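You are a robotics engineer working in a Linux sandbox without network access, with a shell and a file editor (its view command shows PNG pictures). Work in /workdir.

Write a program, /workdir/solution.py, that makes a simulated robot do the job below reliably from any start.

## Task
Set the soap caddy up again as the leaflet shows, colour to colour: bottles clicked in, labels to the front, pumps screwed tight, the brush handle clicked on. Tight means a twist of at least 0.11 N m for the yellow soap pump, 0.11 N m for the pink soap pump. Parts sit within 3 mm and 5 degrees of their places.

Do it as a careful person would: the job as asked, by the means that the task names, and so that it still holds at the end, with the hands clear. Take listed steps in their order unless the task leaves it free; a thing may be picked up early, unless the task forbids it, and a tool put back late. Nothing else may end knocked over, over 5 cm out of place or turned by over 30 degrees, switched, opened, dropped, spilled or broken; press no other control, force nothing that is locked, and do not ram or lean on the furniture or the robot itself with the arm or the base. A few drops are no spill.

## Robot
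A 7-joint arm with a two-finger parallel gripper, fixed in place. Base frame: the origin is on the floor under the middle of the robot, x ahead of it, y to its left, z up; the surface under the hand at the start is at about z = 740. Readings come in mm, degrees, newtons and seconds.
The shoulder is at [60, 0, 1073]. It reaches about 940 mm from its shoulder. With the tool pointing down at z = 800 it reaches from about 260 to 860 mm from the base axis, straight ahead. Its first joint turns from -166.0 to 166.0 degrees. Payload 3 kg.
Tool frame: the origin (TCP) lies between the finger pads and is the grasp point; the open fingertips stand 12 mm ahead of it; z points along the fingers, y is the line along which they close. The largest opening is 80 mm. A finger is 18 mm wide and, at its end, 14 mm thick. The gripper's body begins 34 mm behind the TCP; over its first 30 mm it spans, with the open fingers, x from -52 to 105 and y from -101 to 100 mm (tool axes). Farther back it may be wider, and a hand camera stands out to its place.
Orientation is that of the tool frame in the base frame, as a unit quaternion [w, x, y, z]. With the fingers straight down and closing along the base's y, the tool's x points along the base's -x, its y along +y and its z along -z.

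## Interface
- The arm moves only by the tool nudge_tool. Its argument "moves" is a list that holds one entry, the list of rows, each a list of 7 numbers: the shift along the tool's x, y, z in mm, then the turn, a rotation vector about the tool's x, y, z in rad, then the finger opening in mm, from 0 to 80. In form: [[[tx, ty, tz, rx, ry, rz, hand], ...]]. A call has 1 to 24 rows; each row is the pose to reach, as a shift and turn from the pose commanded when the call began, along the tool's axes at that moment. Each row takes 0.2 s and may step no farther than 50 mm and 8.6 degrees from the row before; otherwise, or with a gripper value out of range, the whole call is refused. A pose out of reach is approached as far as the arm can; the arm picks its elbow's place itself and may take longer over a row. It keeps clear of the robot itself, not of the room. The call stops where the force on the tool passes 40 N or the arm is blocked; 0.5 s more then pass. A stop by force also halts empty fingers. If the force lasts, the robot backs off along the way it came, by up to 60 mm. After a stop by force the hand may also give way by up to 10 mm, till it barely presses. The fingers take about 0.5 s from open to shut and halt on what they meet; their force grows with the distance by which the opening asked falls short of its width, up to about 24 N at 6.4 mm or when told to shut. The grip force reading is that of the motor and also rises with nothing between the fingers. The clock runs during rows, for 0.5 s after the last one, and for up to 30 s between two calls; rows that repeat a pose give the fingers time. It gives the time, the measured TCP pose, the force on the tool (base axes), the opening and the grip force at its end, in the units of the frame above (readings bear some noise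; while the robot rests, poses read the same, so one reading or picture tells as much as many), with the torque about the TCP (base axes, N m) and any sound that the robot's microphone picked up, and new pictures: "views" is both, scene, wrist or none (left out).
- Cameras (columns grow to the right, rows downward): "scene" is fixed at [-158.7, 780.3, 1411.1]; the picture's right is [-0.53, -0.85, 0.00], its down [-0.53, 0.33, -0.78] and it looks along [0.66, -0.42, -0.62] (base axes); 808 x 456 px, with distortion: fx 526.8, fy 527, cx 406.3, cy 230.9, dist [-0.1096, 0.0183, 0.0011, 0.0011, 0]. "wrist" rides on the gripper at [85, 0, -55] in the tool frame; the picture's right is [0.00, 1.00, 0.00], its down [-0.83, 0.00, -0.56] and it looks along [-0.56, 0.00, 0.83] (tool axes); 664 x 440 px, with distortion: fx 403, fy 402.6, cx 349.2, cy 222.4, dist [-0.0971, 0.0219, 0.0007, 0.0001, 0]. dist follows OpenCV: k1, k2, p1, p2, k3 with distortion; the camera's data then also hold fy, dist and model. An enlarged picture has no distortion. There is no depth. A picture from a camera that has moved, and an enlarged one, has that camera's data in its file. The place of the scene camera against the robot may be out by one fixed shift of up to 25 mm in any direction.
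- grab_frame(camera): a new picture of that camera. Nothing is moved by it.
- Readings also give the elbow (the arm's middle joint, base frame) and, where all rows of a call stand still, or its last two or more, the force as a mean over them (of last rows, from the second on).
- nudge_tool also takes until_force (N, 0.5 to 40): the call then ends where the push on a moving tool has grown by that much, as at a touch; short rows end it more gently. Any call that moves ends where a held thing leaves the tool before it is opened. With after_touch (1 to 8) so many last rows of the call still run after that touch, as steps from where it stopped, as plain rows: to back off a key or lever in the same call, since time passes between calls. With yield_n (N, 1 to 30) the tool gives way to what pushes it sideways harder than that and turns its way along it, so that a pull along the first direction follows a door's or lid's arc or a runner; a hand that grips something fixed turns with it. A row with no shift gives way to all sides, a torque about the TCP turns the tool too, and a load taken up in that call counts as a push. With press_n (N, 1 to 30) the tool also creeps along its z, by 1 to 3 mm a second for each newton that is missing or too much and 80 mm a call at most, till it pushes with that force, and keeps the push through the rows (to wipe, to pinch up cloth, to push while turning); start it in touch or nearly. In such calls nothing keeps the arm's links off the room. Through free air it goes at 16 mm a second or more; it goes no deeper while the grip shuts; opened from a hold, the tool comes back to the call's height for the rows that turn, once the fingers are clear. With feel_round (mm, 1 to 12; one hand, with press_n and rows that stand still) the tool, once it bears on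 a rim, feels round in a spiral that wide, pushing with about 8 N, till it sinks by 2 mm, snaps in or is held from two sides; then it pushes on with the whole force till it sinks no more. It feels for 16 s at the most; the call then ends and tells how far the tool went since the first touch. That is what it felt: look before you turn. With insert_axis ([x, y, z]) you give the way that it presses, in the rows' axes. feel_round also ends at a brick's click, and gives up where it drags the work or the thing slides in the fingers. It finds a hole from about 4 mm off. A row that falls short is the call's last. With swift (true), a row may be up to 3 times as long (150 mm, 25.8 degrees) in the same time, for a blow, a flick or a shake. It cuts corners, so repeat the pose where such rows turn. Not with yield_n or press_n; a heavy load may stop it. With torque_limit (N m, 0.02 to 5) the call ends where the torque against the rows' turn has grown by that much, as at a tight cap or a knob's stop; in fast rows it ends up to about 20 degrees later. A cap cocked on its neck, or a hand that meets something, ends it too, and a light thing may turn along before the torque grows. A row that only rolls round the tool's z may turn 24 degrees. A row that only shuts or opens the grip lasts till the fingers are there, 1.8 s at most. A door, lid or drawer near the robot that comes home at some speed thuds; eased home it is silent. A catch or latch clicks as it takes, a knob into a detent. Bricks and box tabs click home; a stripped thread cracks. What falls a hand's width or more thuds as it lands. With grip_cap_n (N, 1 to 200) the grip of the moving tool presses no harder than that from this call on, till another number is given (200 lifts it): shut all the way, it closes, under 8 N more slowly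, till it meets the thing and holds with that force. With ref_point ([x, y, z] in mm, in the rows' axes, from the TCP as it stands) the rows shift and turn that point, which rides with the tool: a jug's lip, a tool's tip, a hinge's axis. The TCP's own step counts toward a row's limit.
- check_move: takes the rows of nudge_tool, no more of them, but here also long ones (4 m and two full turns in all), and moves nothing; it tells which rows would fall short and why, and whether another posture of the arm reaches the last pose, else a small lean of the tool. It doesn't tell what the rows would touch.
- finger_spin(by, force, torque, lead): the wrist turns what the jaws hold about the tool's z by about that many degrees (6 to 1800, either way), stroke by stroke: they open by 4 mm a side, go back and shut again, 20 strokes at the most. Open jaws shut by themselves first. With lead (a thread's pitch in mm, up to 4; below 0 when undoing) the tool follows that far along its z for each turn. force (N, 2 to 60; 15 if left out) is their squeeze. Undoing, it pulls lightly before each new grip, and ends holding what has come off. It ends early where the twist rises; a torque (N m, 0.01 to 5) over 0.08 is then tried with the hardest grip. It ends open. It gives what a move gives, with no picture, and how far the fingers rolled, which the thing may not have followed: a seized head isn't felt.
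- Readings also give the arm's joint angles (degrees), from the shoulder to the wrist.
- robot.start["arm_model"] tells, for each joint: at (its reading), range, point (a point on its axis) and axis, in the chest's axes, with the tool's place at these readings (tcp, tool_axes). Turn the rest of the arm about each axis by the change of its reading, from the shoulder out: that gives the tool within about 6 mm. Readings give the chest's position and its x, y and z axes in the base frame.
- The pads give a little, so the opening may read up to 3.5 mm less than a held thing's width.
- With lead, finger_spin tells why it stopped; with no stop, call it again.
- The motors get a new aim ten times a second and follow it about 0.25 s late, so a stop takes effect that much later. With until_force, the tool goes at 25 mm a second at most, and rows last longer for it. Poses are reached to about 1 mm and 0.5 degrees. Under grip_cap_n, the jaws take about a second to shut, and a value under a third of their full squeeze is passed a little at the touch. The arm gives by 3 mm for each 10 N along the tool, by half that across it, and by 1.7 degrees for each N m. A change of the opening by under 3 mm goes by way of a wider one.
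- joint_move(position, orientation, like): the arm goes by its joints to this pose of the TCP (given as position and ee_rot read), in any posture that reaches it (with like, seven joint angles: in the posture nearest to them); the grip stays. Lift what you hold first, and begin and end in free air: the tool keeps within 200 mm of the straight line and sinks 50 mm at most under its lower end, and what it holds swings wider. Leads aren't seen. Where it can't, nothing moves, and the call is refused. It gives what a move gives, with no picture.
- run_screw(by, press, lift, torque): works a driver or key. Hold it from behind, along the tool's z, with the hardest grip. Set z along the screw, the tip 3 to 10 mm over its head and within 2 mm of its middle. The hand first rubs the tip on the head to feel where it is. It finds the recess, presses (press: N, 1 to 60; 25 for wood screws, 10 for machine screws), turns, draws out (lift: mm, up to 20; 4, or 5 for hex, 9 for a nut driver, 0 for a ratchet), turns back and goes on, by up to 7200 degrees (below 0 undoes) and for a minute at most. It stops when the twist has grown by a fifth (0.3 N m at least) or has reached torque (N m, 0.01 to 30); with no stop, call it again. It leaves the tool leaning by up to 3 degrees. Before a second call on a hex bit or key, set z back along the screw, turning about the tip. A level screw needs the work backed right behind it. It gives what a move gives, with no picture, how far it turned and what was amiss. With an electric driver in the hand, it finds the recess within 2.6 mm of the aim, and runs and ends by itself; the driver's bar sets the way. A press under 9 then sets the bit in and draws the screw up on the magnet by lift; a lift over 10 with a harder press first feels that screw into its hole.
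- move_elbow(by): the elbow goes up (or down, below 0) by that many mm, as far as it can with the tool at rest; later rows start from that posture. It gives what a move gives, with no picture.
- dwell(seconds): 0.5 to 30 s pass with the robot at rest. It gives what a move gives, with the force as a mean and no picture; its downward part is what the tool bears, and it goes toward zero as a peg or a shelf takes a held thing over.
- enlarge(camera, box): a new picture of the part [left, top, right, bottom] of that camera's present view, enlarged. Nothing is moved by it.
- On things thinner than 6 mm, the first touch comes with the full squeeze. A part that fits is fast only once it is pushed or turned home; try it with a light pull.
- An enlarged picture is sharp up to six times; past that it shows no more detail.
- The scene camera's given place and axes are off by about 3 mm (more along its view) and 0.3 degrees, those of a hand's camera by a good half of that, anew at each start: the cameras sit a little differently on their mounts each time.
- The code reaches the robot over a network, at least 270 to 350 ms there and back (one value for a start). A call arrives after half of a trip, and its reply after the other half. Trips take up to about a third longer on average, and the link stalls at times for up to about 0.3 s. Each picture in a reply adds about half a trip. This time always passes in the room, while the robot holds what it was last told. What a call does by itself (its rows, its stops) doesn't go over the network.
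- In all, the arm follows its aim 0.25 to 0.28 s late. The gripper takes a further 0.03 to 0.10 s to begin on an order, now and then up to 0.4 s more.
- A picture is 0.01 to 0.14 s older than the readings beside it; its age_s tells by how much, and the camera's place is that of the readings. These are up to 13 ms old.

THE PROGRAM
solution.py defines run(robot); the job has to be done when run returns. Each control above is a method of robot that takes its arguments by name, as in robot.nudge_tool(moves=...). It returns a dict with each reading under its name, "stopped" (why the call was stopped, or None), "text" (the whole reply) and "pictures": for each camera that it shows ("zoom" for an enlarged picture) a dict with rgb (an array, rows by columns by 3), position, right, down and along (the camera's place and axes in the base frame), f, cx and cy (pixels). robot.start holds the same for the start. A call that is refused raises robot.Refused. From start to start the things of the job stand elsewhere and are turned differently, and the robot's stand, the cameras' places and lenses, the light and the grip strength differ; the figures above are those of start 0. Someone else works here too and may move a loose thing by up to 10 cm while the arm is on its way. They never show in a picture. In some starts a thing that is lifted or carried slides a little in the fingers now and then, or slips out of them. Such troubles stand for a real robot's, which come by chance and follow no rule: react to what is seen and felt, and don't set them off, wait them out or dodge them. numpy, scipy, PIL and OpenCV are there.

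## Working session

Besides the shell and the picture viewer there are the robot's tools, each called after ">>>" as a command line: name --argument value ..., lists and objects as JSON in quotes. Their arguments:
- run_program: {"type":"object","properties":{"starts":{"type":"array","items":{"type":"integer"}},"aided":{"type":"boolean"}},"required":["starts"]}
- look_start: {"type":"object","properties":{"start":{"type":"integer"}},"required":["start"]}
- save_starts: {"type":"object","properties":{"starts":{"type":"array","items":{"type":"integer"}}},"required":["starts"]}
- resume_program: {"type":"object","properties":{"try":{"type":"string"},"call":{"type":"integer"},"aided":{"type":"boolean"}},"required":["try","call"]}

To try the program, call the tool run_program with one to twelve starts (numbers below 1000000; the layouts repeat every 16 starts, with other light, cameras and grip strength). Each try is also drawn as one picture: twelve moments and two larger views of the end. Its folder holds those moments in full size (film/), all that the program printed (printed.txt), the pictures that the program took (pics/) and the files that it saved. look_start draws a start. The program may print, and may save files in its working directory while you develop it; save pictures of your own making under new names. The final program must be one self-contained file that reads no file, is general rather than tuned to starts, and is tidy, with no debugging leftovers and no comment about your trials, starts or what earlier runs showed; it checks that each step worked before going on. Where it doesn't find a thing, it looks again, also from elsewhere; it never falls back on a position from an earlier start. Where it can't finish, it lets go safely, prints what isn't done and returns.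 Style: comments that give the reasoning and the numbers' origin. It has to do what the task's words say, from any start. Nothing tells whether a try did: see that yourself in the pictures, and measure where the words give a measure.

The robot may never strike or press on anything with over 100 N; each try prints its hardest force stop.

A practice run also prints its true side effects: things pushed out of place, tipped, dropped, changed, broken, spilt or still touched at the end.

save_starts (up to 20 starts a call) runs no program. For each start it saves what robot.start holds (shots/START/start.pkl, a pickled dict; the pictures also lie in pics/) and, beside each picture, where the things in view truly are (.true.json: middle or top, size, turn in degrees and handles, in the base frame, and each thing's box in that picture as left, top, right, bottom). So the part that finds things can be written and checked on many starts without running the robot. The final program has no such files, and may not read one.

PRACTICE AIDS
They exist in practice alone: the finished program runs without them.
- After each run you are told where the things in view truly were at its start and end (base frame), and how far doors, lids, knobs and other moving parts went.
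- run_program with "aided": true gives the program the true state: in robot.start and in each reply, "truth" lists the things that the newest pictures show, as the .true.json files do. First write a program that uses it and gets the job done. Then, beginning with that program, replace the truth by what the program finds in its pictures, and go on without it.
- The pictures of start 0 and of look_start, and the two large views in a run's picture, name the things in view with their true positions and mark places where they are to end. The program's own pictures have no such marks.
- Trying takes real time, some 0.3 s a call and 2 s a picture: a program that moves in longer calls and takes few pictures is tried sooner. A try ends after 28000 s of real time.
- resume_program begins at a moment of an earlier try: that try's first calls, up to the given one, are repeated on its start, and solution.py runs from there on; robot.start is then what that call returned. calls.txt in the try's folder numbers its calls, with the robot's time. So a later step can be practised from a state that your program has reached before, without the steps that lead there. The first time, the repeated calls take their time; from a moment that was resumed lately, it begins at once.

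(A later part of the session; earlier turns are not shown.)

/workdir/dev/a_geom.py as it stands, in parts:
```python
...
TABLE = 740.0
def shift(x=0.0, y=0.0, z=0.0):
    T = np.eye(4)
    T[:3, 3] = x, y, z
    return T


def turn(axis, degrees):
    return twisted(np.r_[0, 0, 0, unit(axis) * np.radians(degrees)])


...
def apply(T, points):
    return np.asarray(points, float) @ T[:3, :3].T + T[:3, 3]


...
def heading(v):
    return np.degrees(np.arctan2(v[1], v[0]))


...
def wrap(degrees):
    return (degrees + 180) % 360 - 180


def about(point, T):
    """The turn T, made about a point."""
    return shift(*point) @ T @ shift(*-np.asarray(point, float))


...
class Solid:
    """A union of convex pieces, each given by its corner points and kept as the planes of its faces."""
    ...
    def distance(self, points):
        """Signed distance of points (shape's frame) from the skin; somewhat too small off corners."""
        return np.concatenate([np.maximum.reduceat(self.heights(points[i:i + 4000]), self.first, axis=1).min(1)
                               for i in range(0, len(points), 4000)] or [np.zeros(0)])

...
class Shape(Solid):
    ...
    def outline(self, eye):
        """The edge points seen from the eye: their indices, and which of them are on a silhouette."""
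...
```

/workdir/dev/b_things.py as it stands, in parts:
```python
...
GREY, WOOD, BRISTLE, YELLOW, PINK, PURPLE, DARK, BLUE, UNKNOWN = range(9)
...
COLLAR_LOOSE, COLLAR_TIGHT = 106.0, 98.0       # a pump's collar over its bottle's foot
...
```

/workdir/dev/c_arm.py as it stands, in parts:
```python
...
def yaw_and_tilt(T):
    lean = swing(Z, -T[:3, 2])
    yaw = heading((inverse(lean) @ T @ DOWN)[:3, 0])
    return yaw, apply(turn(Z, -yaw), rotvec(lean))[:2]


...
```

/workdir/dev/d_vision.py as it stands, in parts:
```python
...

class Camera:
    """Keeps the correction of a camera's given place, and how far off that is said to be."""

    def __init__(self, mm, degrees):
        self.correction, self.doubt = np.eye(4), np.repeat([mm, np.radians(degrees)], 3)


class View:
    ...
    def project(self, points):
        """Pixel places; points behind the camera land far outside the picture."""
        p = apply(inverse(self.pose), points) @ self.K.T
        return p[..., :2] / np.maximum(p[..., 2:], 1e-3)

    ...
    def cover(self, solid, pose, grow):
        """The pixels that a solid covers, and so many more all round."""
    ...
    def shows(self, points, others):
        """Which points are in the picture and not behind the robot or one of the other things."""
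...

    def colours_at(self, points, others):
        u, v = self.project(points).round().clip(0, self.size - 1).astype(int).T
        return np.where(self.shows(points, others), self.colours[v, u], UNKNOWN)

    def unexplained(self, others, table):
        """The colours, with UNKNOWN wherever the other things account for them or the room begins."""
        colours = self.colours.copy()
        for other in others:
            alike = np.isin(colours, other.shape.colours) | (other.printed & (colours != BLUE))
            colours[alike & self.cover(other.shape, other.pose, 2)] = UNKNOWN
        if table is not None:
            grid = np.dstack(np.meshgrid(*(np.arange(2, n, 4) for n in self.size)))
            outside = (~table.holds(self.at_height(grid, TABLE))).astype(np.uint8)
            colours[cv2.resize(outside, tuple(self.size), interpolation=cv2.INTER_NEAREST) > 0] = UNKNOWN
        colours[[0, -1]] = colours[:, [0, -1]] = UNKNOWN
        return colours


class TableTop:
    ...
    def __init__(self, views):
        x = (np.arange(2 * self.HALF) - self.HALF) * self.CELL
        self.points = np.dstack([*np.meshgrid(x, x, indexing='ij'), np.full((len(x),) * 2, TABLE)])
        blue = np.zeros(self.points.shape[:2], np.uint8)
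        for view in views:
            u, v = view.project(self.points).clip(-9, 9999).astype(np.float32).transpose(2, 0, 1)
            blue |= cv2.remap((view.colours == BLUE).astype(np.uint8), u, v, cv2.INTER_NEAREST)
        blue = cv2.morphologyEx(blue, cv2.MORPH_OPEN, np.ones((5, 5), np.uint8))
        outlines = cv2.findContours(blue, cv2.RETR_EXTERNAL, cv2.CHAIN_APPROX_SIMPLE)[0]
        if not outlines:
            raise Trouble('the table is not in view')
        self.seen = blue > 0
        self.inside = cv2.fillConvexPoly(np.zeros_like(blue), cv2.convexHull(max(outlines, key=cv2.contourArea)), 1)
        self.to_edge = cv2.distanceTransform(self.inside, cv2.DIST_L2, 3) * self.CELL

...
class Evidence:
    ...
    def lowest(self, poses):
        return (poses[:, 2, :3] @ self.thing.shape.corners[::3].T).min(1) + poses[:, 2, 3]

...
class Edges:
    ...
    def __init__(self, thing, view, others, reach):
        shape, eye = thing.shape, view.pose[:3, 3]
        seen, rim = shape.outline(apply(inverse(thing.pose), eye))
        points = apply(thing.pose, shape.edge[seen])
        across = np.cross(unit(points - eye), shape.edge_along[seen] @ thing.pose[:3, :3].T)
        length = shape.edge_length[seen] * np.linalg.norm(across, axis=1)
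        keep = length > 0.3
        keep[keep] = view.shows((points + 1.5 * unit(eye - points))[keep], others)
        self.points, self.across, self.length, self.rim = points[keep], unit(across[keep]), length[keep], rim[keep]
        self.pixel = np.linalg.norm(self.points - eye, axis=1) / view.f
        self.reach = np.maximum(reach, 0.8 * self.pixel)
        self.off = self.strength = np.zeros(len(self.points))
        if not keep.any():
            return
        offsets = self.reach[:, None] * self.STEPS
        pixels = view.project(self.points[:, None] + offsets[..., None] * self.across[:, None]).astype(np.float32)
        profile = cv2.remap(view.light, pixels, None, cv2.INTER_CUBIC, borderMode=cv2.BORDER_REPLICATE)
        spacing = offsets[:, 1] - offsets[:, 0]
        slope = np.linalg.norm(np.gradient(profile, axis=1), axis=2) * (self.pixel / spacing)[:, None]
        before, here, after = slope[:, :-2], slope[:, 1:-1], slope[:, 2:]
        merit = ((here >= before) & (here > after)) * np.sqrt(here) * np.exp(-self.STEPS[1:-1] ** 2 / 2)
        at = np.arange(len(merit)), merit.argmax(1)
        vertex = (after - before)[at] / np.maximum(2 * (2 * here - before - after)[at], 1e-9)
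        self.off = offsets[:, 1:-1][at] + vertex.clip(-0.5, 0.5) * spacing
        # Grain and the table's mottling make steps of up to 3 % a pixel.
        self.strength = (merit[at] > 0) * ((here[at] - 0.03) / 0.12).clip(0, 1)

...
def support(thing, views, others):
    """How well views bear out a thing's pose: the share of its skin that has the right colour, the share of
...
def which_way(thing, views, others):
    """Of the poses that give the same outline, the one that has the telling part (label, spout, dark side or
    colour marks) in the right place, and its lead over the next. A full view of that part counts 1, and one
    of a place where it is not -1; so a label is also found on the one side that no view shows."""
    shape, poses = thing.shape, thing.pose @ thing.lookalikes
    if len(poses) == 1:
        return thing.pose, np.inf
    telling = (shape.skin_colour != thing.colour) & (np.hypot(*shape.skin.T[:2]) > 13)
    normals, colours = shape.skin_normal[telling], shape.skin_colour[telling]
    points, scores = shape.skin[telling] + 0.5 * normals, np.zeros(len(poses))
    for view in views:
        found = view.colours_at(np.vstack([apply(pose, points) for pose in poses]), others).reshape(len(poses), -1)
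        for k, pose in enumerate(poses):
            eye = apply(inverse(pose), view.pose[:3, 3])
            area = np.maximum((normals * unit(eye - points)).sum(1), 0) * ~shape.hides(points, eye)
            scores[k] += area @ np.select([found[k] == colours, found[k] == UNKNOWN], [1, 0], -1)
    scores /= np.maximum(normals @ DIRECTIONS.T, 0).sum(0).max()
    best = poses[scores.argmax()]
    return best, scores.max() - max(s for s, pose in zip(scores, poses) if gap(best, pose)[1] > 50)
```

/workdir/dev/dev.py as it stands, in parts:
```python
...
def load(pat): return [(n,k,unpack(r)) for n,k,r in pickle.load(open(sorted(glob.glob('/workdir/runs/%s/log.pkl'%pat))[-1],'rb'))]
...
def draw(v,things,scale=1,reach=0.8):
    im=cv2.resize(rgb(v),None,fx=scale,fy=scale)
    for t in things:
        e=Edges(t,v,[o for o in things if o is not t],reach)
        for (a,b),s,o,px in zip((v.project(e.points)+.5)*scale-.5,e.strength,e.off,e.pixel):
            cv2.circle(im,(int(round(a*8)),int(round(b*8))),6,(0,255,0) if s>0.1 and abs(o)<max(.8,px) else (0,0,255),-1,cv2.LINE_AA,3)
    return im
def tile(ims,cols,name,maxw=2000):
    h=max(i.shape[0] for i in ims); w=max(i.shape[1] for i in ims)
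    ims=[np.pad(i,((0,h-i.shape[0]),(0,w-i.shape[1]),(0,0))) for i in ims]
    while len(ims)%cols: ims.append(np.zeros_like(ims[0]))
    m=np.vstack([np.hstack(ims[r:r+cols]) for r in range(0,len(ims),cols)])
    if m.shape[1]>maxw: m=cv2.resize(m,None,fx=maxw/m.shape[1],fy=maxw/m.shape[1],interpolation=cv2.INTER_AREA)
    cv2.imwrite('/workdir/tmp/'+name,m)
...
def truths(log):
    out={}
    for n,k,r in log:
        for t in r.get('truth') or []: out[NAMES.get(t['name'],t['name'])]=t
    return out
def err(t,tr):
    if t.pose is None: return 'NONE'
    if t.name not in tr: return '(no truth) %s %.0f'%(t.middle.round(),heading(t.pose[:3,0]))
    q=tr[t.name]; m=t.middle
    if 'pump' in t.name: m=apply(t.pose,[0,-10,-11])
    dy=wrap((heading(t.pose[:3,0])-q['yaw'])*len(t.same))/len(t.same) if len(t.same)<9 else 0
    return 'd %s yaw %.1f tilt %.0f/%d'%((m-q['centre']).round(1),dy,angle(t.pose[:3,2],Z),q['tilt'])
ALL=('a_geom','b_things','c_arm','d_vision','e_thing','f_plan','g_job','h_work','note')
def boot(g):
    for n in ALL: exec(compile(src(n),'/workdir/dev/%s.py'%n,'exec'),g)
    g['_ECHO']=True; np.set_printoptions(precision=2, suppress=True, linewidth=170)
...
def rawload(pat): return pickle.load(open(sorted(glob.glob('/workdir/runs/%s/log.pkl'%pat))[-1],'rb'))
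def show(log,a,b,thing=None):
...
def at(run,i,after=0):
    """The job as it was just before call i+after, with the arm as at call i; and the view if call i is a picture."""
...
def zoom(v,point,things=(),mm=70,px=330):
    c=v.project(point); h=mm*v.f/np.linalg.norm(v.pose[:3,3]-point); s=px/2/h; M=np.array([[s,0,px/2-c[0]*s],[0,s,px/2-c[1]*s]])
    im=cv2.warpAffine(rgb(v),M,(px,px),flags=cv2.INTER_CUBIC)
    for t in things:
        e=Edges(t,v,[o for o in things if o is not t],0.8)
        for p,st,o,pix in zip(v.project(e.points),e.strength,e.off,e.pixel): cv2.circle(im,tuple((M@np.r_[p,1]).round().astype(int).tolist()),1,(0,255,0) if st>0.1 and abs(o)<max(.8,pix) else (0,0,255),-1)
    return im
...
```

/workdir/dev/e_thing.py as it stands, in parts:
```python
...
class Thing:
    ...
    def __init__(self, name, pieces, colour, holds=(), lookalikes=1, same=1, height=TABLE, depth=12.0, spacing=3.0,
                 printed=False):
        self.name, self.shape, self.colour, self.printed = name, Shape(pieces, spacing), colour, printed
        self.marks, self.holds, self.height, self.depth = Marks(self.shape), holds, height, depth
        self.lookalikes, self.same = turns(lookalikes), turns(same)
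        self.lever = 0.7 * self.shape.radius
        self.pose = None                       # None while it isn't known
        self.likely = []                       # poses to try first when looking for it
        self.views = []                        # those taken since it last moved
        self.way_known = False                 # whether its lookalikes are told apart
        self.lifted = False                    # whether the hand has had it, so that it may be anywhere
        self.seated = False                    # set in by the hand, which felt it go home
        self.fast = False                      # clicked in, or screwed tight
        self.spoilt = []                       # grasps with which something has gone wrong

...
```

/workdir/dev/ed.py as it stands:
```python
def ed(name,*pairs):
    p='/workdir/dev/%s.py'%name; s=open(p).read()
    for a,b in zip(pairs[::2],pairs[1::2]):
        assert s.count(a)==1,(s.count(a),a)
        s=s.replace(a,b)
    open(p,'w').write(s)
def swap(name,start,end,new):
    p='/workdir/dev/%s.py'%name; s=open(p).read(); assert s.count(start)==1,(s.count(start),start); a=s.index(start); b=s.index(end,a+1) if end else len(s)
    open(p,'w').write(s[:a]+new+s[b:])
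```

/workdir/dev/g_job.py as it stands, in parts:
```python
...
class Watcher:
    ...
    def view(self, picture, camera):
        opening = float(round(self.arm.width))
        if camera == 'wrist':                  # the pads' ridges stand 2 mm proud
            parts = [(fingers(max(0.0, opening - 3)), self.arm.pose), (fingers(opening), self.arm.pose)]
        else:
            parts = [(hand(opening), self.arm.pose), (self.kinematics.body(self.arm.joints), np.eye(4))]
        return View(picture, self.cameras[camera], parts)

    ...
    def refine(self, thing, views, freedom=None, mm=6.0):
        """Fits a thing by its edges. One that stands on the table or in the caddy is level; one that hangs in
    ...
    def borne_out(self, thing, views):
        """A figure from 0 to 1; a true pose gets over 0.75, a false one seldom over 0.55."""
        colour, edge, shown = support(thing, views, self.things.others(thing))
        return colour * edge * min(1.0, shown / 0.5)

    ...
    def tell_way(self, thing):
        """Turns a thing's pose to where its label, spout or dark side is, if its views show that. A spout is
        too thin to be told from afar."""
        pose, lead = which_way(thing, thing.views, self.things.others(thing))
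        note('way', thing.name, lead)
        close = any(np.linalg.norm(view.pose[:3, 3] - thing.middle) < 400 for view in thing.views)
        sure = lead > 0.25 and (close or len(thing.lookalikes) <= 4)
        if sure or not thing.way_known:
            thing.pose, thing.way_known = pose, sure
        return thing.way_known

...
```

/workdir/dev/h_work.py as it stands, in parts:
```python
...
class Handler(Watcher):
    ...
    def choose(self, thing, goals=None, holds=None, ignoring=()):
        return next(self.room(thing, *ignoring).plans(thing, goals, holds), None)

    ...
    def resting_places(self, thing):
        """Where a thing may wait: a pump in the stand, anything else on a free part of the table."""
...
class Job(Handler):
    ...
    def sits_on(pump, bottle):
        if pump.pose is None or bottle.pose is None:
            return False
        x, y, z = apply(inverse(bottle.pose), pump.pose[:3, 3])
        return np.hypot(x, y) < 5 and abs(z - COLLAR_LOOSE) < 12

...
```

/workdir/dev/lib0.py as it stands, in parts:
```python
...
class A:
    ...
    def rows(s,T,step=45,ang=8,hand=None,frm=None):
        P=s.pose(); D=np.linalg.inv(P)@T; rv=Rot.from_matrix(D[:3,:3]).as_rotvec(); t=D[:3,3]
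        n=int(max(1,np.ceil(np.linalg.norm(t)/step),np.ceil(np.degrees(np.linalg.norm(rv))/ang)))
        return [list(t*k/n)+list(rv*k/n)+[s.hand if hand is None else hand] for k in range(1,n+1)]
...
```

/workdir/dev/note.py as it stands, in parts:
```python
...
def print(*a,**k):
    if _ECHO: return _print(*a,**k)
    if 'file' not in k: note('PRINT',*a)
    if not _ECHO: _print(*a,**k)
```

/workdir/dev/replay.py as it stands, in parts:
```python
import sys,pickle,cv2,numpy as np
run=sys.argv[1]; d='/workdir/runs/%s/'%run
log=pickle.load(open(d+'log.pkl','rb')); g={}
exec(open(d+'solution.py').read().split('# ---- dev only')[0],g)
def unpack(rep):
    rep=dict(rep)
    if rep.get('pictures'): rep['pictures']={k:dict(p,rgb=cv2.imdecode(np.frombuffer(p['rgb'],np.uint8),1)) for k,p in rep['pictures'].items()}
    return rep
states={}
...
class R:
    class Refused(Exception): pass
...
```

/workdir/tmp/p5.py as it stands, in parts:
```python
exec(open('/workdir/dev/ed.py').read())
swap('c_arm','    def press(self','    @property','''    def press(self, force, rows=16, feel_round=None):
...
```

```bash
cd /workdir; export OMP_NUM_THREADS=1 OPENBLAS_NUM_THREADS=1; python dev/replay.py 031_start11 > /dev/null & python - <<'E'
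exec(open('/workdir/dev/ed.py').read())
swap('d_vision','''    for view in views:
        found = view.colours_at(np.vstack([apply(pose, points)''','''        for k, pose in enumerate(poses):''','''    for view in views:
        places = np.vstack([apply(pose, points) for pose in poses])
        found = view.colours_at(places, others)
        found[(found == GREY) & view.grey_behind(places, [thing] + others)] = UNKNOWN
        found = found.reshape(len(poses), -1)
''')
ed('d_vision','''    def colours_at(self, points, others):
        u, v = self.project(points).round().clip(0, self.size - 1).astype(int).T
        return np.where(self.shows(points, others), self.colours[v, u], UNKNOWN)
''','''    def read(self, image, points):
        u, v = self.project(points).round().clip(0, self.size - 1).astype(int).T
        return image[v, u]

    def colours_at(self, points, others):
        return np.where(self.shows(points, others), self.read(self.colours, points), UNKNOWN)

    def grey_behind(self, points, things):
        """Where the picture would be grey even without a steel part or a label."""
        grey, coloured = np.zeros((2, *self.colours.shape), bool)
        for thing in things:
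            (grey if thing.colour == GREY else coloured)[self.cover(thing.body, thing.pose, 0)] = True
        return self.read(grey & ~coloured, points)
''')
ed('e_thing','''        self.marks, self.holds''','''        self.body = Solid([corners for corners, paint in pieces if paint == colour])
        self.marks, self.holds''')
E
cat > tmp/t13.py <<'E'
exec(open('/workdir/dev/dev.py').read()); boot(globals())
ims=[]
for run in sys.argv[1:]:
    J,_=at(run,30); rows=[]
    for i,(n,k,r) in enumerate(J.log):
        if n!='grab_frame' or k['camera']!='wrist' or i<150: continue
        J,v=at(run,i)
        for c,p in J.things.pumps.items():
            b=J.things.bottles[c]; tr=truths([J.log[i]])
            if p is J.held or not J.sits_on(p,b) or p.name not in tr: continue
            others=J.things.others(p); ty=tr[p.name]['yaw']; p.pose=shift(*p.pose[:3,3])@turn(Z,ty+2)
            if support(p,[v],others)[2]<0.8: continue
            J.refine(p,[v],mm=3); e=wrap(heading(p.pose[:3,0])-ty)
            pose,lead=which_way(p,[v],others); g=wrap(heading(pose[:3,0])-ty); d=np.linalg.norm(v.pose[:3,3]-p.middle)
            rel=wrap(heading(-p.pose[:3,1])-heading(v.pose[:3,3]-p.middle))
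            rows.append((i,d,rel,e,g,lead,J.borne_out(p,[v])))
            if abs(e)>3.5 and len(ims)<12: ims.append(zoom(v,apply(p.pose,[0,0,35]),[p],45,260))
    R=np.array(rows); bad=np.abs(R[:,4])>25
    print(run,len(R),'wrong way',bad.sum(),'their leads',np.sort(R[bad,5]),'right leads pct',np.percentile(R[~bad,5],[10,50,90]))
    for lo,hi in ((0,200),(200,900)):
        m=(R[:,1]>lo)&(R[:,1]<hi); print('  dist',lo,m.sum(),'yaw err mean %.1f sd %.1f max %.1f'%(R[m,3].mean(),R[m,3].std(),np.abs(R[m,3]).max()),'borne',np.percentile(R[m,6],[0,10,50]))
if ims: tile(ims,6,'t.png')
E
python tmp/t13.py 031_start12 031_start1 031_start4; wait
```

```text
031_start12 79 wrong way 6 their leads [0.   0.06 0.13 0.2  0.37 0.38] right leads pct [0.26 0.69 0.96]
  dist 0 70 yaw err mean 0.8 sd 1.7 max 6.0 borne [0.52 0.77 0.84]
  dist 200 9 yaw err mean 1.9 sd 1.3 max 3.8 borne [0.57 0.76 0.86]
031_start1 86 wrong way 8 their leads [0.   0.   0.02 0.02 0.04 0.07 0.14 0.14] right leads pct [0.24 0.71 0.95]
  dist 0 65 yaw err mean 0.8 sd 1.7 max 6.3 borne [0.5  0.76 0.83]
  dist 200 21 yaw err mean 1.6 sd 1.6 max 6.4 borne [0.56 0.72 0.85]
031_start4 77 wrong way 13 their leads [0.   0.   0.   0.05 0.06 0.2  0.25 0.28 0.33 0.45 0.51 0.67 0.81] right leads pct [0.27 0.66 0.91]
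  dist 0 69 yaw err mean 0.6 sd 1.5 max 5.0 borne [0.66 0.77 0.82]
  dist 200 8 yaw err mean 0.5 sd 0.9 max 1.8 borne [0.8  0.81 0.84]
```

View /workdir/tmp/t.png

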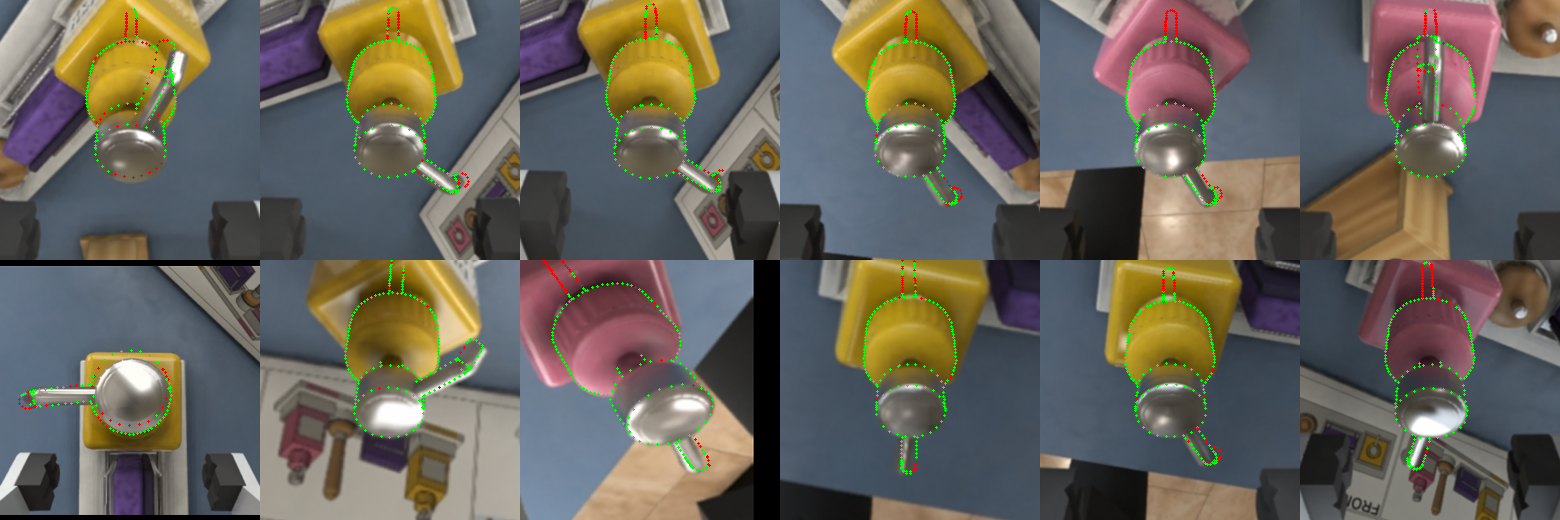

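```bash
cd /workdir; export OMP_NUM_THREADS=1 OPENBLAS_NUM_THREADS=1; cat > tmp/t14.py <<'E'
exec(open('/workdir/dev/dev.py').read()); boot(globals())
res=collections.defaultdict(list); rng=np.random.default_rng(0)
for run in sys.argv[1:]:
    J,_=at(run,30)
    for i,(n,k,r) in enumerate(J.log):
        if n!='grab_frame' or k['camera']!='wrist' or i<150: continue
        J,v=at(run,i); L=v.light.copy(); m=L.mean(2,keepdims=True)
        for c,p in J.things.pumps.items():
            b=J.things.bottles[c]; tr=truths([J.log[i]])
            if p is J.held or not J.sits_on(p,b) or p.name not in tr: continue
            others=J.things.others(p); ty=tr[p.name]['yaw']; P=shift(*p.pose[:3,3])@turn(Z,ty+rng.choice([-3,3])); p.pose=P
            if support(p,[v],others)[2]<0.8: continue
            for key,(a,bb) in dict(plain=(1,1),c2=(0.8,2),c3=(0.6,3),c4=(0.3,3)).items():
                v.light=a*m+bb*(L-m); p.pose=P; J.refine(p,[v],mm=3); res[key].append((wrap(heading(p.pose[:3,0])-ty),J.borne_out(p,[v])))
for k,r in res.items():
    r=np.array(r); print(k,len(r),'mean %.2f sd %.2f'%(r[:,0].mean(),r[:,0].std()),np.percentile(np.abs(r[:,0]),[50,80,95,100]),np.percentile(r[:,1],[0,10,50]))
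E
python tmp/t14.py 031_start12 031_start11 > tmp/r1.txt & python tmp/t14.py 031_start1 031_start4; wait; cat tmp/r1.txt
```

```text
plain 163 mean -0.06 sd 2.73 [ 1.18  3.57  5.66 10.02] [0.34 0.73 0.82]
c2 163 mean -0.15 sd 2.42 [ 1.    2.93  5.45 10.9 ] [0.3  0.76 0.83]
c3 163 mean -0.12 sd 2.23 [ 0.9   2.34  4.91 11.68] [0.27 0.76 0.83]
c4 163 mean -0.23 sd 2.18 [ 0.67  1.33  5.47 11.8 ] [0.48 0.74 0.81]
plain 123 mean 0.10 sd 2.73 [1.21 3.64 5.66 7.89] [0.51 0.72 0.81]
c2 123 mean -0.06 sd 2.31 [0.87 2.9  5.14 7.74] [0.58 0.76 0.82]
c3 123 mean -0.04 sd 2.05 [0.7  1.88 4.47 7.65] [0.59 0.76 0.83]
c4 123 mean -0.02 sd 1.72 [0.56 1.49 3.91 7.93] [0.57 0.74 0.8 ]
```

```bash
cd /workdir; export OMP_NUM_THREADS=1 OPENBLAS_NUM_THREADS=1; python - <<'E'
exec(open('/workdir/dev/ed.py').read())
ed('d_vision','''        slope = np.linalg.norm(np.gradient(profile, axis=1), axis=2) * (self.pixel / spacing)[:, None]
''','''        change = np.gradient(profile, axis=1) * (self.pixel / spacing)[:, None, None]
        # Gleams and shadows only change the brightness, so a change of hue is the better sign of an outline.
        slope = np.linalg.norm(change - GLEAM * change.mean(2, keepdims=True), axis=2)
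''','''((here[at] - 0.03) / 0.12).clip(0, 1)''','''((np.linalg.norm(change[:, 1:-1][at], axis=1) - 0.03) / 0.12).clip(0, 1)''',
'''class Camera:''','''GLEAM = 0.85

class Camera:''')
E
cat > tmp/t14.py <<'E'
exec(open('/workdir/dev/dev.py').read()); boot(globals())
res=collections.defaultdict(list); rng=np.random.default_rng(0)
for run in sys.argv[1:]:
    J,_=at(run,30)
    for i,(n,k,r) in enumerate(J.log):
        if n!='grab_frame' or k['camera']!='wrist' or i<39 or (i>330 and i%3): continue
        J,v=at(run,i); tr=truths([J.log[i]])
        for p in J.things.others(J.things.leaflet):
            if p is J.held or p.name not in tr or not p.upright or np.linalg.norm(v.pose[:3,3]-p.middle)>400: continue
            q=tr[p.name]; P0=p.pose; n_=len(p.lookalikes) if len(p.lookalikes)<5 else 1; n_=max(n_,len(p.same))
            ty=q['yaw']; m=np.array([0,-10,-11]) if 'pump' in p.name else p.shape.middle
            if np.linalg.norm(apply(P0,m)-q['centre'])>5 or (n_<9 and abs(wrap(heading(P0[:3,0])-ty))>10 and len(p.same)==1): continue
            if support(p,[v],J.things.others(p))[2]<0.6: continue
            P=about(p.middle,turn(Z,rng.choice([-2,2])))@shift(*rng.normal(size=2),0)@P0
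            for GLEAM in (0,0.7,0.85):
                p.pose=P; J.refine(p,[v],mm=3); e=apply(p.pose,m)-q['centre']
                res[p.name.split()[-1],GLEAM].append((*e[:2],wrap((heading(p.pose[:3,0])-ty)*n_)/n_*(n_<9),J.borne_out(p,[v]),hash(run)%97))
            p.pose=P0
pickle.dump(dict(res),open('/workdir/tmp/res_%s.pkl'%sys.argv[1],'wb'))
E
python tmp/t14.py 031_start12 031_start11 031_start7 & python tmp/t14.py 031_start1 031_start4 031_start9; wait; python - <<'E'
import pickle,numpy as np
np.set_printoptions(precision=2,suppress=True)
a=pickle.load(open('/workdir/tmp/res_031_start12.pkl','rb')); b=pickle.load(open('/workdir/tmp/res_031_start1.pkl','rb'))
for k in sorted(a):
    r=np.array(a[k]+b.get(k,[])); print(k,len(r),'xy',np.percentile(np.hypot(r[:,0],r[:,1]),[50,90,100]),'yaw',np.percentile(np.abs(r[:,2]),[50,90,100]),'borne',np.percentile(r[:,3],[0,5,50]))
E
```

```text
('bottle', 0) 235 xy [0.94 2.29 7.  ] yaw [0.51 2.06 6.73] borne [0.43 0.65 0.91]
('bottle', 0.7) 235 xy [0.96 2.54 7.27] yaw [0.51 1.85 6.38] borne [0.5  0.64 0.92]
('bottle', 0.85) 235 xy [1.02 2.61 7.16] yaw [0.46 1.77 6.47] borne [0.37 0.68 0.92]
('caddy', 0) 11 xy [0.85 1.48 1.71] yaw [1.42 1.98 2.  ] borne [0.69 0.69 0.8 ]
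('caddy', 0.7) 11 xy [0.8  1.46 1.7 ] yaw [1.45 1.97 1.98] borne [0.7  0.71 0.82]
('caddy', 0.85) 11 xy [0.81 1.47 1.63] yaw [1.42 1.95 1.98] borne [0.7  0.71 0.81]
('handle', 0) 13 xy [1.89 2.52 2.92] yaw [0. 0. 0.] borne [0.61 0.7  0.86]
('handle', 0.7) 13 xy [1.7  2.12 2.95] yaw [0. 0. 0.] borne [0.52 0.67 0.87]
('handle', 0.85) 13 xy [1.71 2.14 3.04] yaw [0. 0. 0.] borne [0.6  0.69 0.87]
('head', 0) 101 xy [0.82 1.45 2.84] yaw [0. 0. 0.] borne [0.57 0.8  0.89]
('head', 0.7) 101 xy [0.72 1.37 2.76] yaw [0. 0. 0.] borne [0.68 0.85 0.9 ]
('head', 0.85) 101 xy [0.7  1.25 2.74] yaw [0. 0. 0.] borne [0.7  0.85 0.9 ]
('pump', 0) 132 xy [1.   1.84 3.71] yaw [ 1.04  5.02 14.61] borne [0.51 0.68 0.83]
('pump', 0.7) 132 xy [1.   1.87 3.88] yaw [ 1.05  5.48 14.52] borne [0.5  0.68 0.83]
('pump', 0.85) 132 xy [0.99 1.9  4.04] yaw [ 0.93  5.09 12.72] borne [0.42 0.66 0.82]
('rack', 0) 27 xy [0.99 1.91 3.34] yaw [0.49 1.32 3.82] borne [0.61 0.66 0.81]
('rack', 0.7) 27 xy [1.   1.95 3.28] yaw [0.5  1.45 3.85] borne [0.63 0.65 0.84]
('rack', 0.85) 27 xy [1.09 1.88 3.29] yaw [0.51 1.12 3.65] borne [0.63 0.64 0.82]
('sponge', 0) 120 xy [0.74 1.4  3.33] yaw [0.42 1.56 3.1 ] borne [0.61 0.81 0.91]
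('sponge', 0.7) 120 xy [0.73 1.46 3.15] yaw [0.39 1.13 2.61] borne [0.69 0.86 0.91]
('sponge', 0.85) 120 xy [0.73 1.45 3.17] yaw [0.39 0.96 2.42] borne [0.7  0.87 0.91]
('stand', 0) 37 xy [0.76 1.5  2.17] yaw [0.31 1.14 2.63] borne [0.7  0.74 0.93]
('stand', 0.7) 37 xy [0.76 1.31 2.  ] yaw [0.25 1.12 2.45] borne [0.69 0.76 0.93]
('stand', 0.85) 37 xy [0.77 1.28 2.04] yaw [0.27 1.07 2.43] borne [0.66 0.76 0.92]
```

```bash
cd /workdir; export OMP_NUM_THREADS=1 OPENBLAS_NUM_THREADS=1; python - <<'E'
exec(open('/workdir/dev/ed.py').read())
ed('d_vision','''GLEAM = 0.85

''','','GLEAM * change','0.8 * change')
E
sed -i 's/if abs(e)>3.5 and len(ims)<12: ims.append(zoom(v,apply(p.pose,\[0,0,35\]),\[p\],45,260))/if abs(g)>25 and lead>0.15 and len(ims)<8: p.pose=pose; c=apply(p.pose,[0,0,35]); a=zoom(v,c,[p],50,240); L=v.light; v.light=np.log(classes(v)[...,::-1]+20.); ims.append(np.vstack([a,zoom(v,c,[],50,240)])); v.light=L/; s/tile(ims,6/tile(ims,8/' tmp/t13.py; python tmp/t13.py 031_start4 031_start12
```

```text
031_start4 77 wrong way 12 their leads [0.   0.   0.   0.09 0.2  0.23 0.25 0.29 0.33 0.42 0.51 0.62] right leads pct [0.23 0.64 0.92]
  dist 0 69 yaw err mean 0.3 sd 1.2 max 5.1 borne [0.66 0.77 0.82]
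  dist 200 8 yaw err mean 0.6 sd 1.1 max 2.0 borne [0.79 0.82 0.83]
031_start12 79 wrong way 6 their leads [0.   0.03 0.13 0.2  0.38 0.43] right leads pct [0.23 0.67 0.99]
  dist 0 70 yaw err mean 0.7 sd 1.5 max 6.2 borne [0.54 0.78 0.83]
  dist 200 9 yaw err mean 1.9 sd 1.5 max 4.4 borne [0.61 0.75 0.86]
```

View /workdir/tmp/t.png

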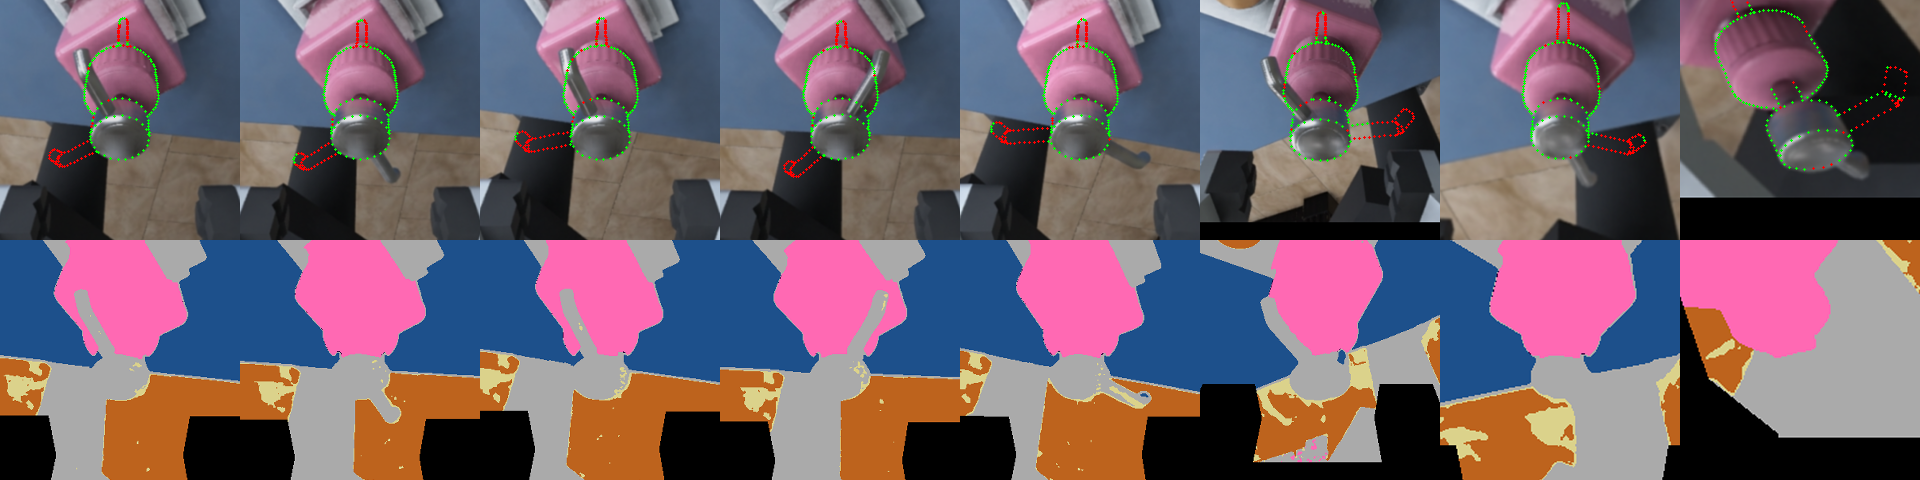

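```bash
cd /workdir; export OMP_NUM_THREADS=1 OPENBLAS_NUM_THREADS=1; python - <<'E'
exec(open('/workdir/dev/ed.py').read())
swap('d_vision','''    def grey_behind(''','''    def unexplained''','''    def broad_grey(self, points, mm):
        """Which points lie on a patch of grey that is over so many mm wide, at their distance."""
        size = int(mm * self.f / np.linalg.norm(points[0] - self.pose[:3, 3])) + 2
        disc = cv2.getStructuringElement(cv2.MORPH_ELLIPSE, (size, size))
        return self.read(cv2.morphologyEx((self.colours == GREY).astype(np.uint8), cv2.MORPH_OPEN, disc), points) > 0

''')
ed('d_vision','''        found[(found == GREY) & view.grey_behind(places, [thing] + others)] = UNKNOWN
''','''        if thing.spouted:                      # before something grey, a steel spout neither shows nor fails to
            found[view.broad_grey(places, 10)] = UNKNOWN
''')
ed('e_thing','''        self.body = Solid([corners for corners, paint in pieces if paint == colour])
''','','''        self.lever = 0.7''','''        self.spouted = lookalikes > 4
        self.lever = 0.7''')
ed('g_job','(close or len(thing.lookalikes) <= 4)','(close or not thing.spouted)')
E
python tmp/t13.py 031_start4 031_start12 > tmp/r1.txt & python tmp/t13.py 031_start1 031_start11; wait; cat tmp/r1.txt
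```

```text
031_start1 86 wrong way 6 their leads [0.07 0.07 0.14 0.16 0.28 0.28] right leads pct [0.14 0.7  1.01]
  dist 0 65 yaw err mean 0.7 sd 1.6 max 5.9 borne [0.46 0.76 0.81]
  dist 200 21 yaw err mean 0.9 sd 0.8 max 2.5 borne [0.73 0.81 0.86]
031_start11 44 wrong way 2 their leads [0.23 0.26] right leads pct [0.33 0.78 0.98]
  dist 0 32 yaw err mean 0.9 sd 1.8 max 6.5 borne [0.66 0.69 0.8 ]
  dist 200 12 yaw err mean 0.7 sd 0.4 max 1.6 borne [0.77 0.79 0.84]
031_start4 77 wrong way 9 their leads [0.05 0.06 0.06 0.07 0.11 0.12 0.13 0.14 0.15] right leads pct [0.23 0.6  0.83]
  dist 0 69 yaw err mean 0.3 sd 1.2 max 5.1 borne [0.66 0.77 0.82]
  dist 200 8 yaw err mean 0.6 sd 1.1 max 2.0 borne [0.79 0.82 0.83]
031_start12 79 wrong way 4 their leads [0.07 0.12 0.27 0.3 ] right leads pct [0.18 0.44 0.93]
  dist 0 70 yaw err mean 0.7 sd 1.5 max 6.2 borne [0.54 0.78 0.83]
  dist 200 9 yaw err mean 1.9 sd 1.5 max 4.4 borne [0.61 0.75 0.86]
```

```bash
cd /workdir; export OMP_NUM_THREADS=1 OPENBLAS_NUM_THREADS=1; sed -i 's/sure = lead > 0.25 and (close or not thing.spouted)/sure = close and lead > 0.35 if thing.spouted else lead > 0.25/' dev/g_job.py; head -14 runs/031_start7/notes.txt | cut -c1-150; grep "pump" runs/031_start7/notes.txt | head -5; cat > tmp/t11.py <<'E'
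exec(open('/workdir/dev/dev.py').read()); boot(globals())
run='031_start7'; log=rawload(run); show(log,44,47); show(log,56,59); ims=[]
for i in [j for j in range(42,72) if log[j][0]=='grab_frame' and log[j][1]['camera']=='wrist'][:4]+[j for j in range(150,191) if log[j][0]=='grab_frame' and log[j][1]['camera']=='wrist'][-2:]:
    J,v=at(run,i,1); p=J.by['yellow pump']; R=J.by['rack']; _print(i,err(R,J.tr),err(p,J.tr),J.tr['yellow pump']['centre'])
    ims.append(draw(v,[p,R]))
tile(ims,3,'t.png')
E
python tmp/t11.py | cut -c1-230
```

```text
[39] done the table looked over True
[39] way rack inf
[39] plan rack 1.66 tilt [0.0, 0.0] [-0.0, 0.0, 47.0]
[48] PRINT rack in place: the fingers touched something on the way to the rack
[51] done rack in place False
[51] plan rack 1.65 tilt [0.0, 0.0] [-0.0, 0.0, 47.0]
[58] PRINT rack in place: the fingers touched something on the way to the rack
[61] done rack in place False
[61] plan rack 1.65 tilt [0.0, 0.0] [0.0, -0.0, 47.0]
[73] in hand rack 0.88 [-0.2, -0.08, 0.95, -0.22, -1.18, -0.11]
[78] in hand rack 0.96 [-0.9, -0.14, 1.1, 0.47, -0.1, -0.04]
[78] track caddy [0.53, -0.17] 0.05
[81] seat rack high -1.88 [0.0, -0.75] [-0.2, -0.6, 2.9] []
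[81] seat rack high -1.88 [0.0, -0.75] [-0.2, -0.6, 2.9] []
[181] way yellow pump 0.54
[181] PRINT yellow pump on its bottle: there is no way to take the yellow pump
[184] done yellow pump on its bottle False
[184] PRINT yellow pump on its bottle: there is no way to take the yellow pump
[185] done yellow pump on its bottle False
44 grab_ scene
45 nudge 13x[0.1,-0.1,62.5,-0.0,0.0,0.0] g56 {'until_': 3.5} t113.0 p[502.8,102.8,879.3] y152.2 f[-0.3,0.4,0.5] tq0.03 w55.8
46 nudge 13x[-0.2,-0.3,62.4,-0.0,0.0,0.0] g56 {'until_': 3.5} t116.4 p[503.3,104.3,817.6] y152.2 f[0.5,-0.2,-0.3] tq0.00 w55.8
47 grab_ wrist
56 nudge 13x[-0.3,-0.2,62.3,0.1,-0.1,-0.0] g56 {'until_': 3.5} t135.5 p[502.1,106.7,818.0] y152.3 f[0.0,-1.4,-0.7] tq0.00 w55.9
57 grab_ wrist
58 nudge 7x[0.1,0.7,30.3,-0.0,0.0,0.0] g56 {'until_': 3.5} t138.6 p[501.3,106.8,800.1] y152.3 f[-0.7,0.1,1.5] tq0.03 w55.9 STOP stopped in row 6: the force on the tool changed by as much as was aske
59 nudge 7x[0.0,0.0,-40.0,-0.0,0.0,-0.0] g56  t140.8 p[502.0,105.9,839.7] y152.3 f[-0.4,0.3,0.6] tq0.01 w55.9
43 d [ 1.2 -0.8 -0.2] yaw 0.2 tilt 0/0 d [  1.8 -12.7  -6.5] yaw 29.3 tilt 100/101 [573.0, 134.0, 772.0]
47 d [ 1.  -0.  -0.2] yaw 0.3 tilt 0/0 d [  1.8 -12.7  -6.5] yaw 29.3 tilt 100/101 [573.0, 134.0, 772.0]
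53 d [ 1.  -0.  -0.2] yaw 0.3 tilt 0/0 d [  1.8 -12.7  -6.5] yaw 29.3 tilt 100/101 [573.0, 134.0, 772.0]
57 d [ 0.8 -0.1 -0.2] yaw 0.3 tilt 0/0 d [  1.8 -12.7  -6.5] yaw 29.3 tilt 100/101 [573.0, 134.0, 772.0]
175 d [ 1.2 -1.2 -0.3] yaw 0.1 tilt 0/0 d [  0.8 -11.7  -6.5] yaw 30.3 tilt 100/101 [574.0, 133.0, 772.0]
181 d [ 1.2 -1.2 -0.3] yaw 0.1 tilt 0/0 d [  0.8 -11.7  -6.5] yaw 30.3 tilt 100/101 [574.0, 133.0, 772.0]
```

View /workdir/tmp/t.png

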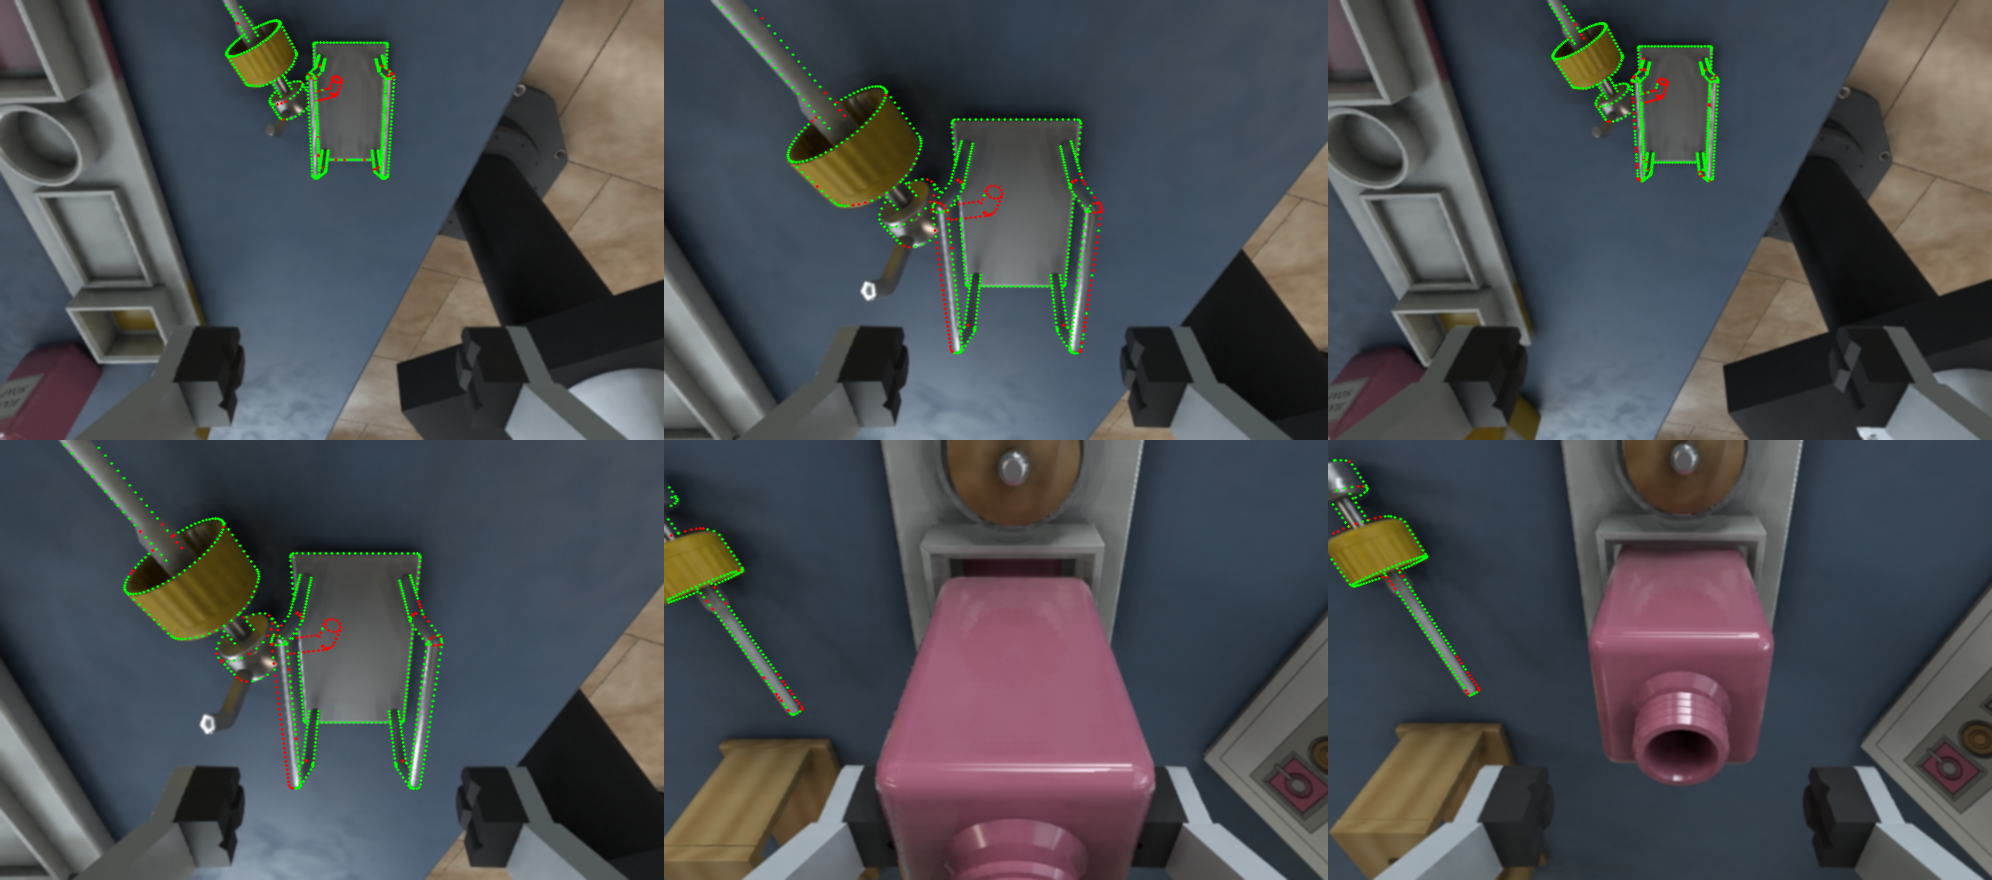

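```bash
cd /workdir; export OMP_NUM_THREADS=1 OPENBLAS_NUM_THREADS=1; cat > tmp/t11.py <<'E'
exec(open('/workdir/dev/dev.py').read()); boot(globals())
run='031_start7'; vs=[]
for i in (4,12,20,24,28,33,38,43,47,53,57):
    J,v=at(run,44); J,v2=at(run,i,44-i)
    if v2 is None: continue
    p=J.by['yellow pump']; pose,lead=which_way(p,[v2],J.things.others(p)); print(i,lead,'spout',-pose[:3,1]); vs.append(v2)
p.pose=pose; J.refine(p,vs[-4:]); P=p.pose; print(P, lowest(p.shape,P))
J,_=at(run,181); p=J.by['yellow pump']; b=J.by['yellow bottle']
goal=[b.pose@shift(z=COLLAR_LOOSE)@turn(Z,893)]
for roll in range(0,360,45):
    p.pose=P@turn(Z,roll); p.pose[2,3]+=TABLE-lowest(p.shape,p.pose); t=time.time()
    out=[]
    for goals in (None,goal,J.resting_places(p)):
        pl=J.choose(p,goals); out.append(pl and (round(pl.cost,1),np.degrees(yaw_and_tilt(pl.grasp.pose)[1]).round().tolist()))
    print(roll,-p.pose[:3,1],out,'%.0f s'%(time.time()-t))
pickle.dump(P,open('/workdir/tmp/P7.pkl','wb'))
E
python tmp/t11.py | cut -c1-230
```

```text
4 0.0 spout [-0.11 -0.93  0.34]
12 0.0 spout [-0.11 -0.93  0.34]
20 0.0517449986608011 spout [-0.17  0.19  0.97]
24 0.04669646733372405 spout [-0.17  0.19  0.97]
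28 0.07964061593008565 spout [-0.19 -0.33  0.92]
38 0.19097971575018066 spout [-0.15  0.35  0.92]
43 0.2658463369246952 spout [-0.15  0.35  0.92]
47 0.1832527487793129 spout [-0.15  0.35  0.92]
53 0.1413558745367422 spout [-0.17  0.19  0.97]
57 0.12154170942709053 spout [-0.18  0.01  0.98]
[[  0.08   0.15  -0.98 565.07]
 [  0.96  -0.27   0.04 131.83]
 [ -0.26  -0.95  -0.17 759.8 ]
 [  0.     0.     0.     1.  ]] 740.0343345394602
0 [-0.15  0.27  0.95] [None, None, None] 0 s
45 [-0.05  0.87  0.49] [None, None, None] 0 s
90 [ 0.08  0.96 -0.26] [None, None, None] 0 s
135 [ 0.17  0.49 -0.86] [(np.float64(4.9), [0.0, -58.0]), (np.float64(6.5), [-0.0, -45.0]), (np.float64(11.5), [-0.0, -45.0])] 1 s
180 [ 0.15 -0.27 -0.95] [(np.float64(4.6), [0.0, -45.0]), (np.float64(7.5), [0.0, -45.0]), (np.float64(11.1), [0.0, -45.0])] 1 s
225 [ 0.05 -0.87 -0.49] [(np.float64(9.3), [-0.0, -58.0]), None, None] 0 s
270 [-0.08 -0.96  0.26] [None, None, None] 0 s
315 [-0.17 -0.49  0.86] [None, None, None] 0 s
```

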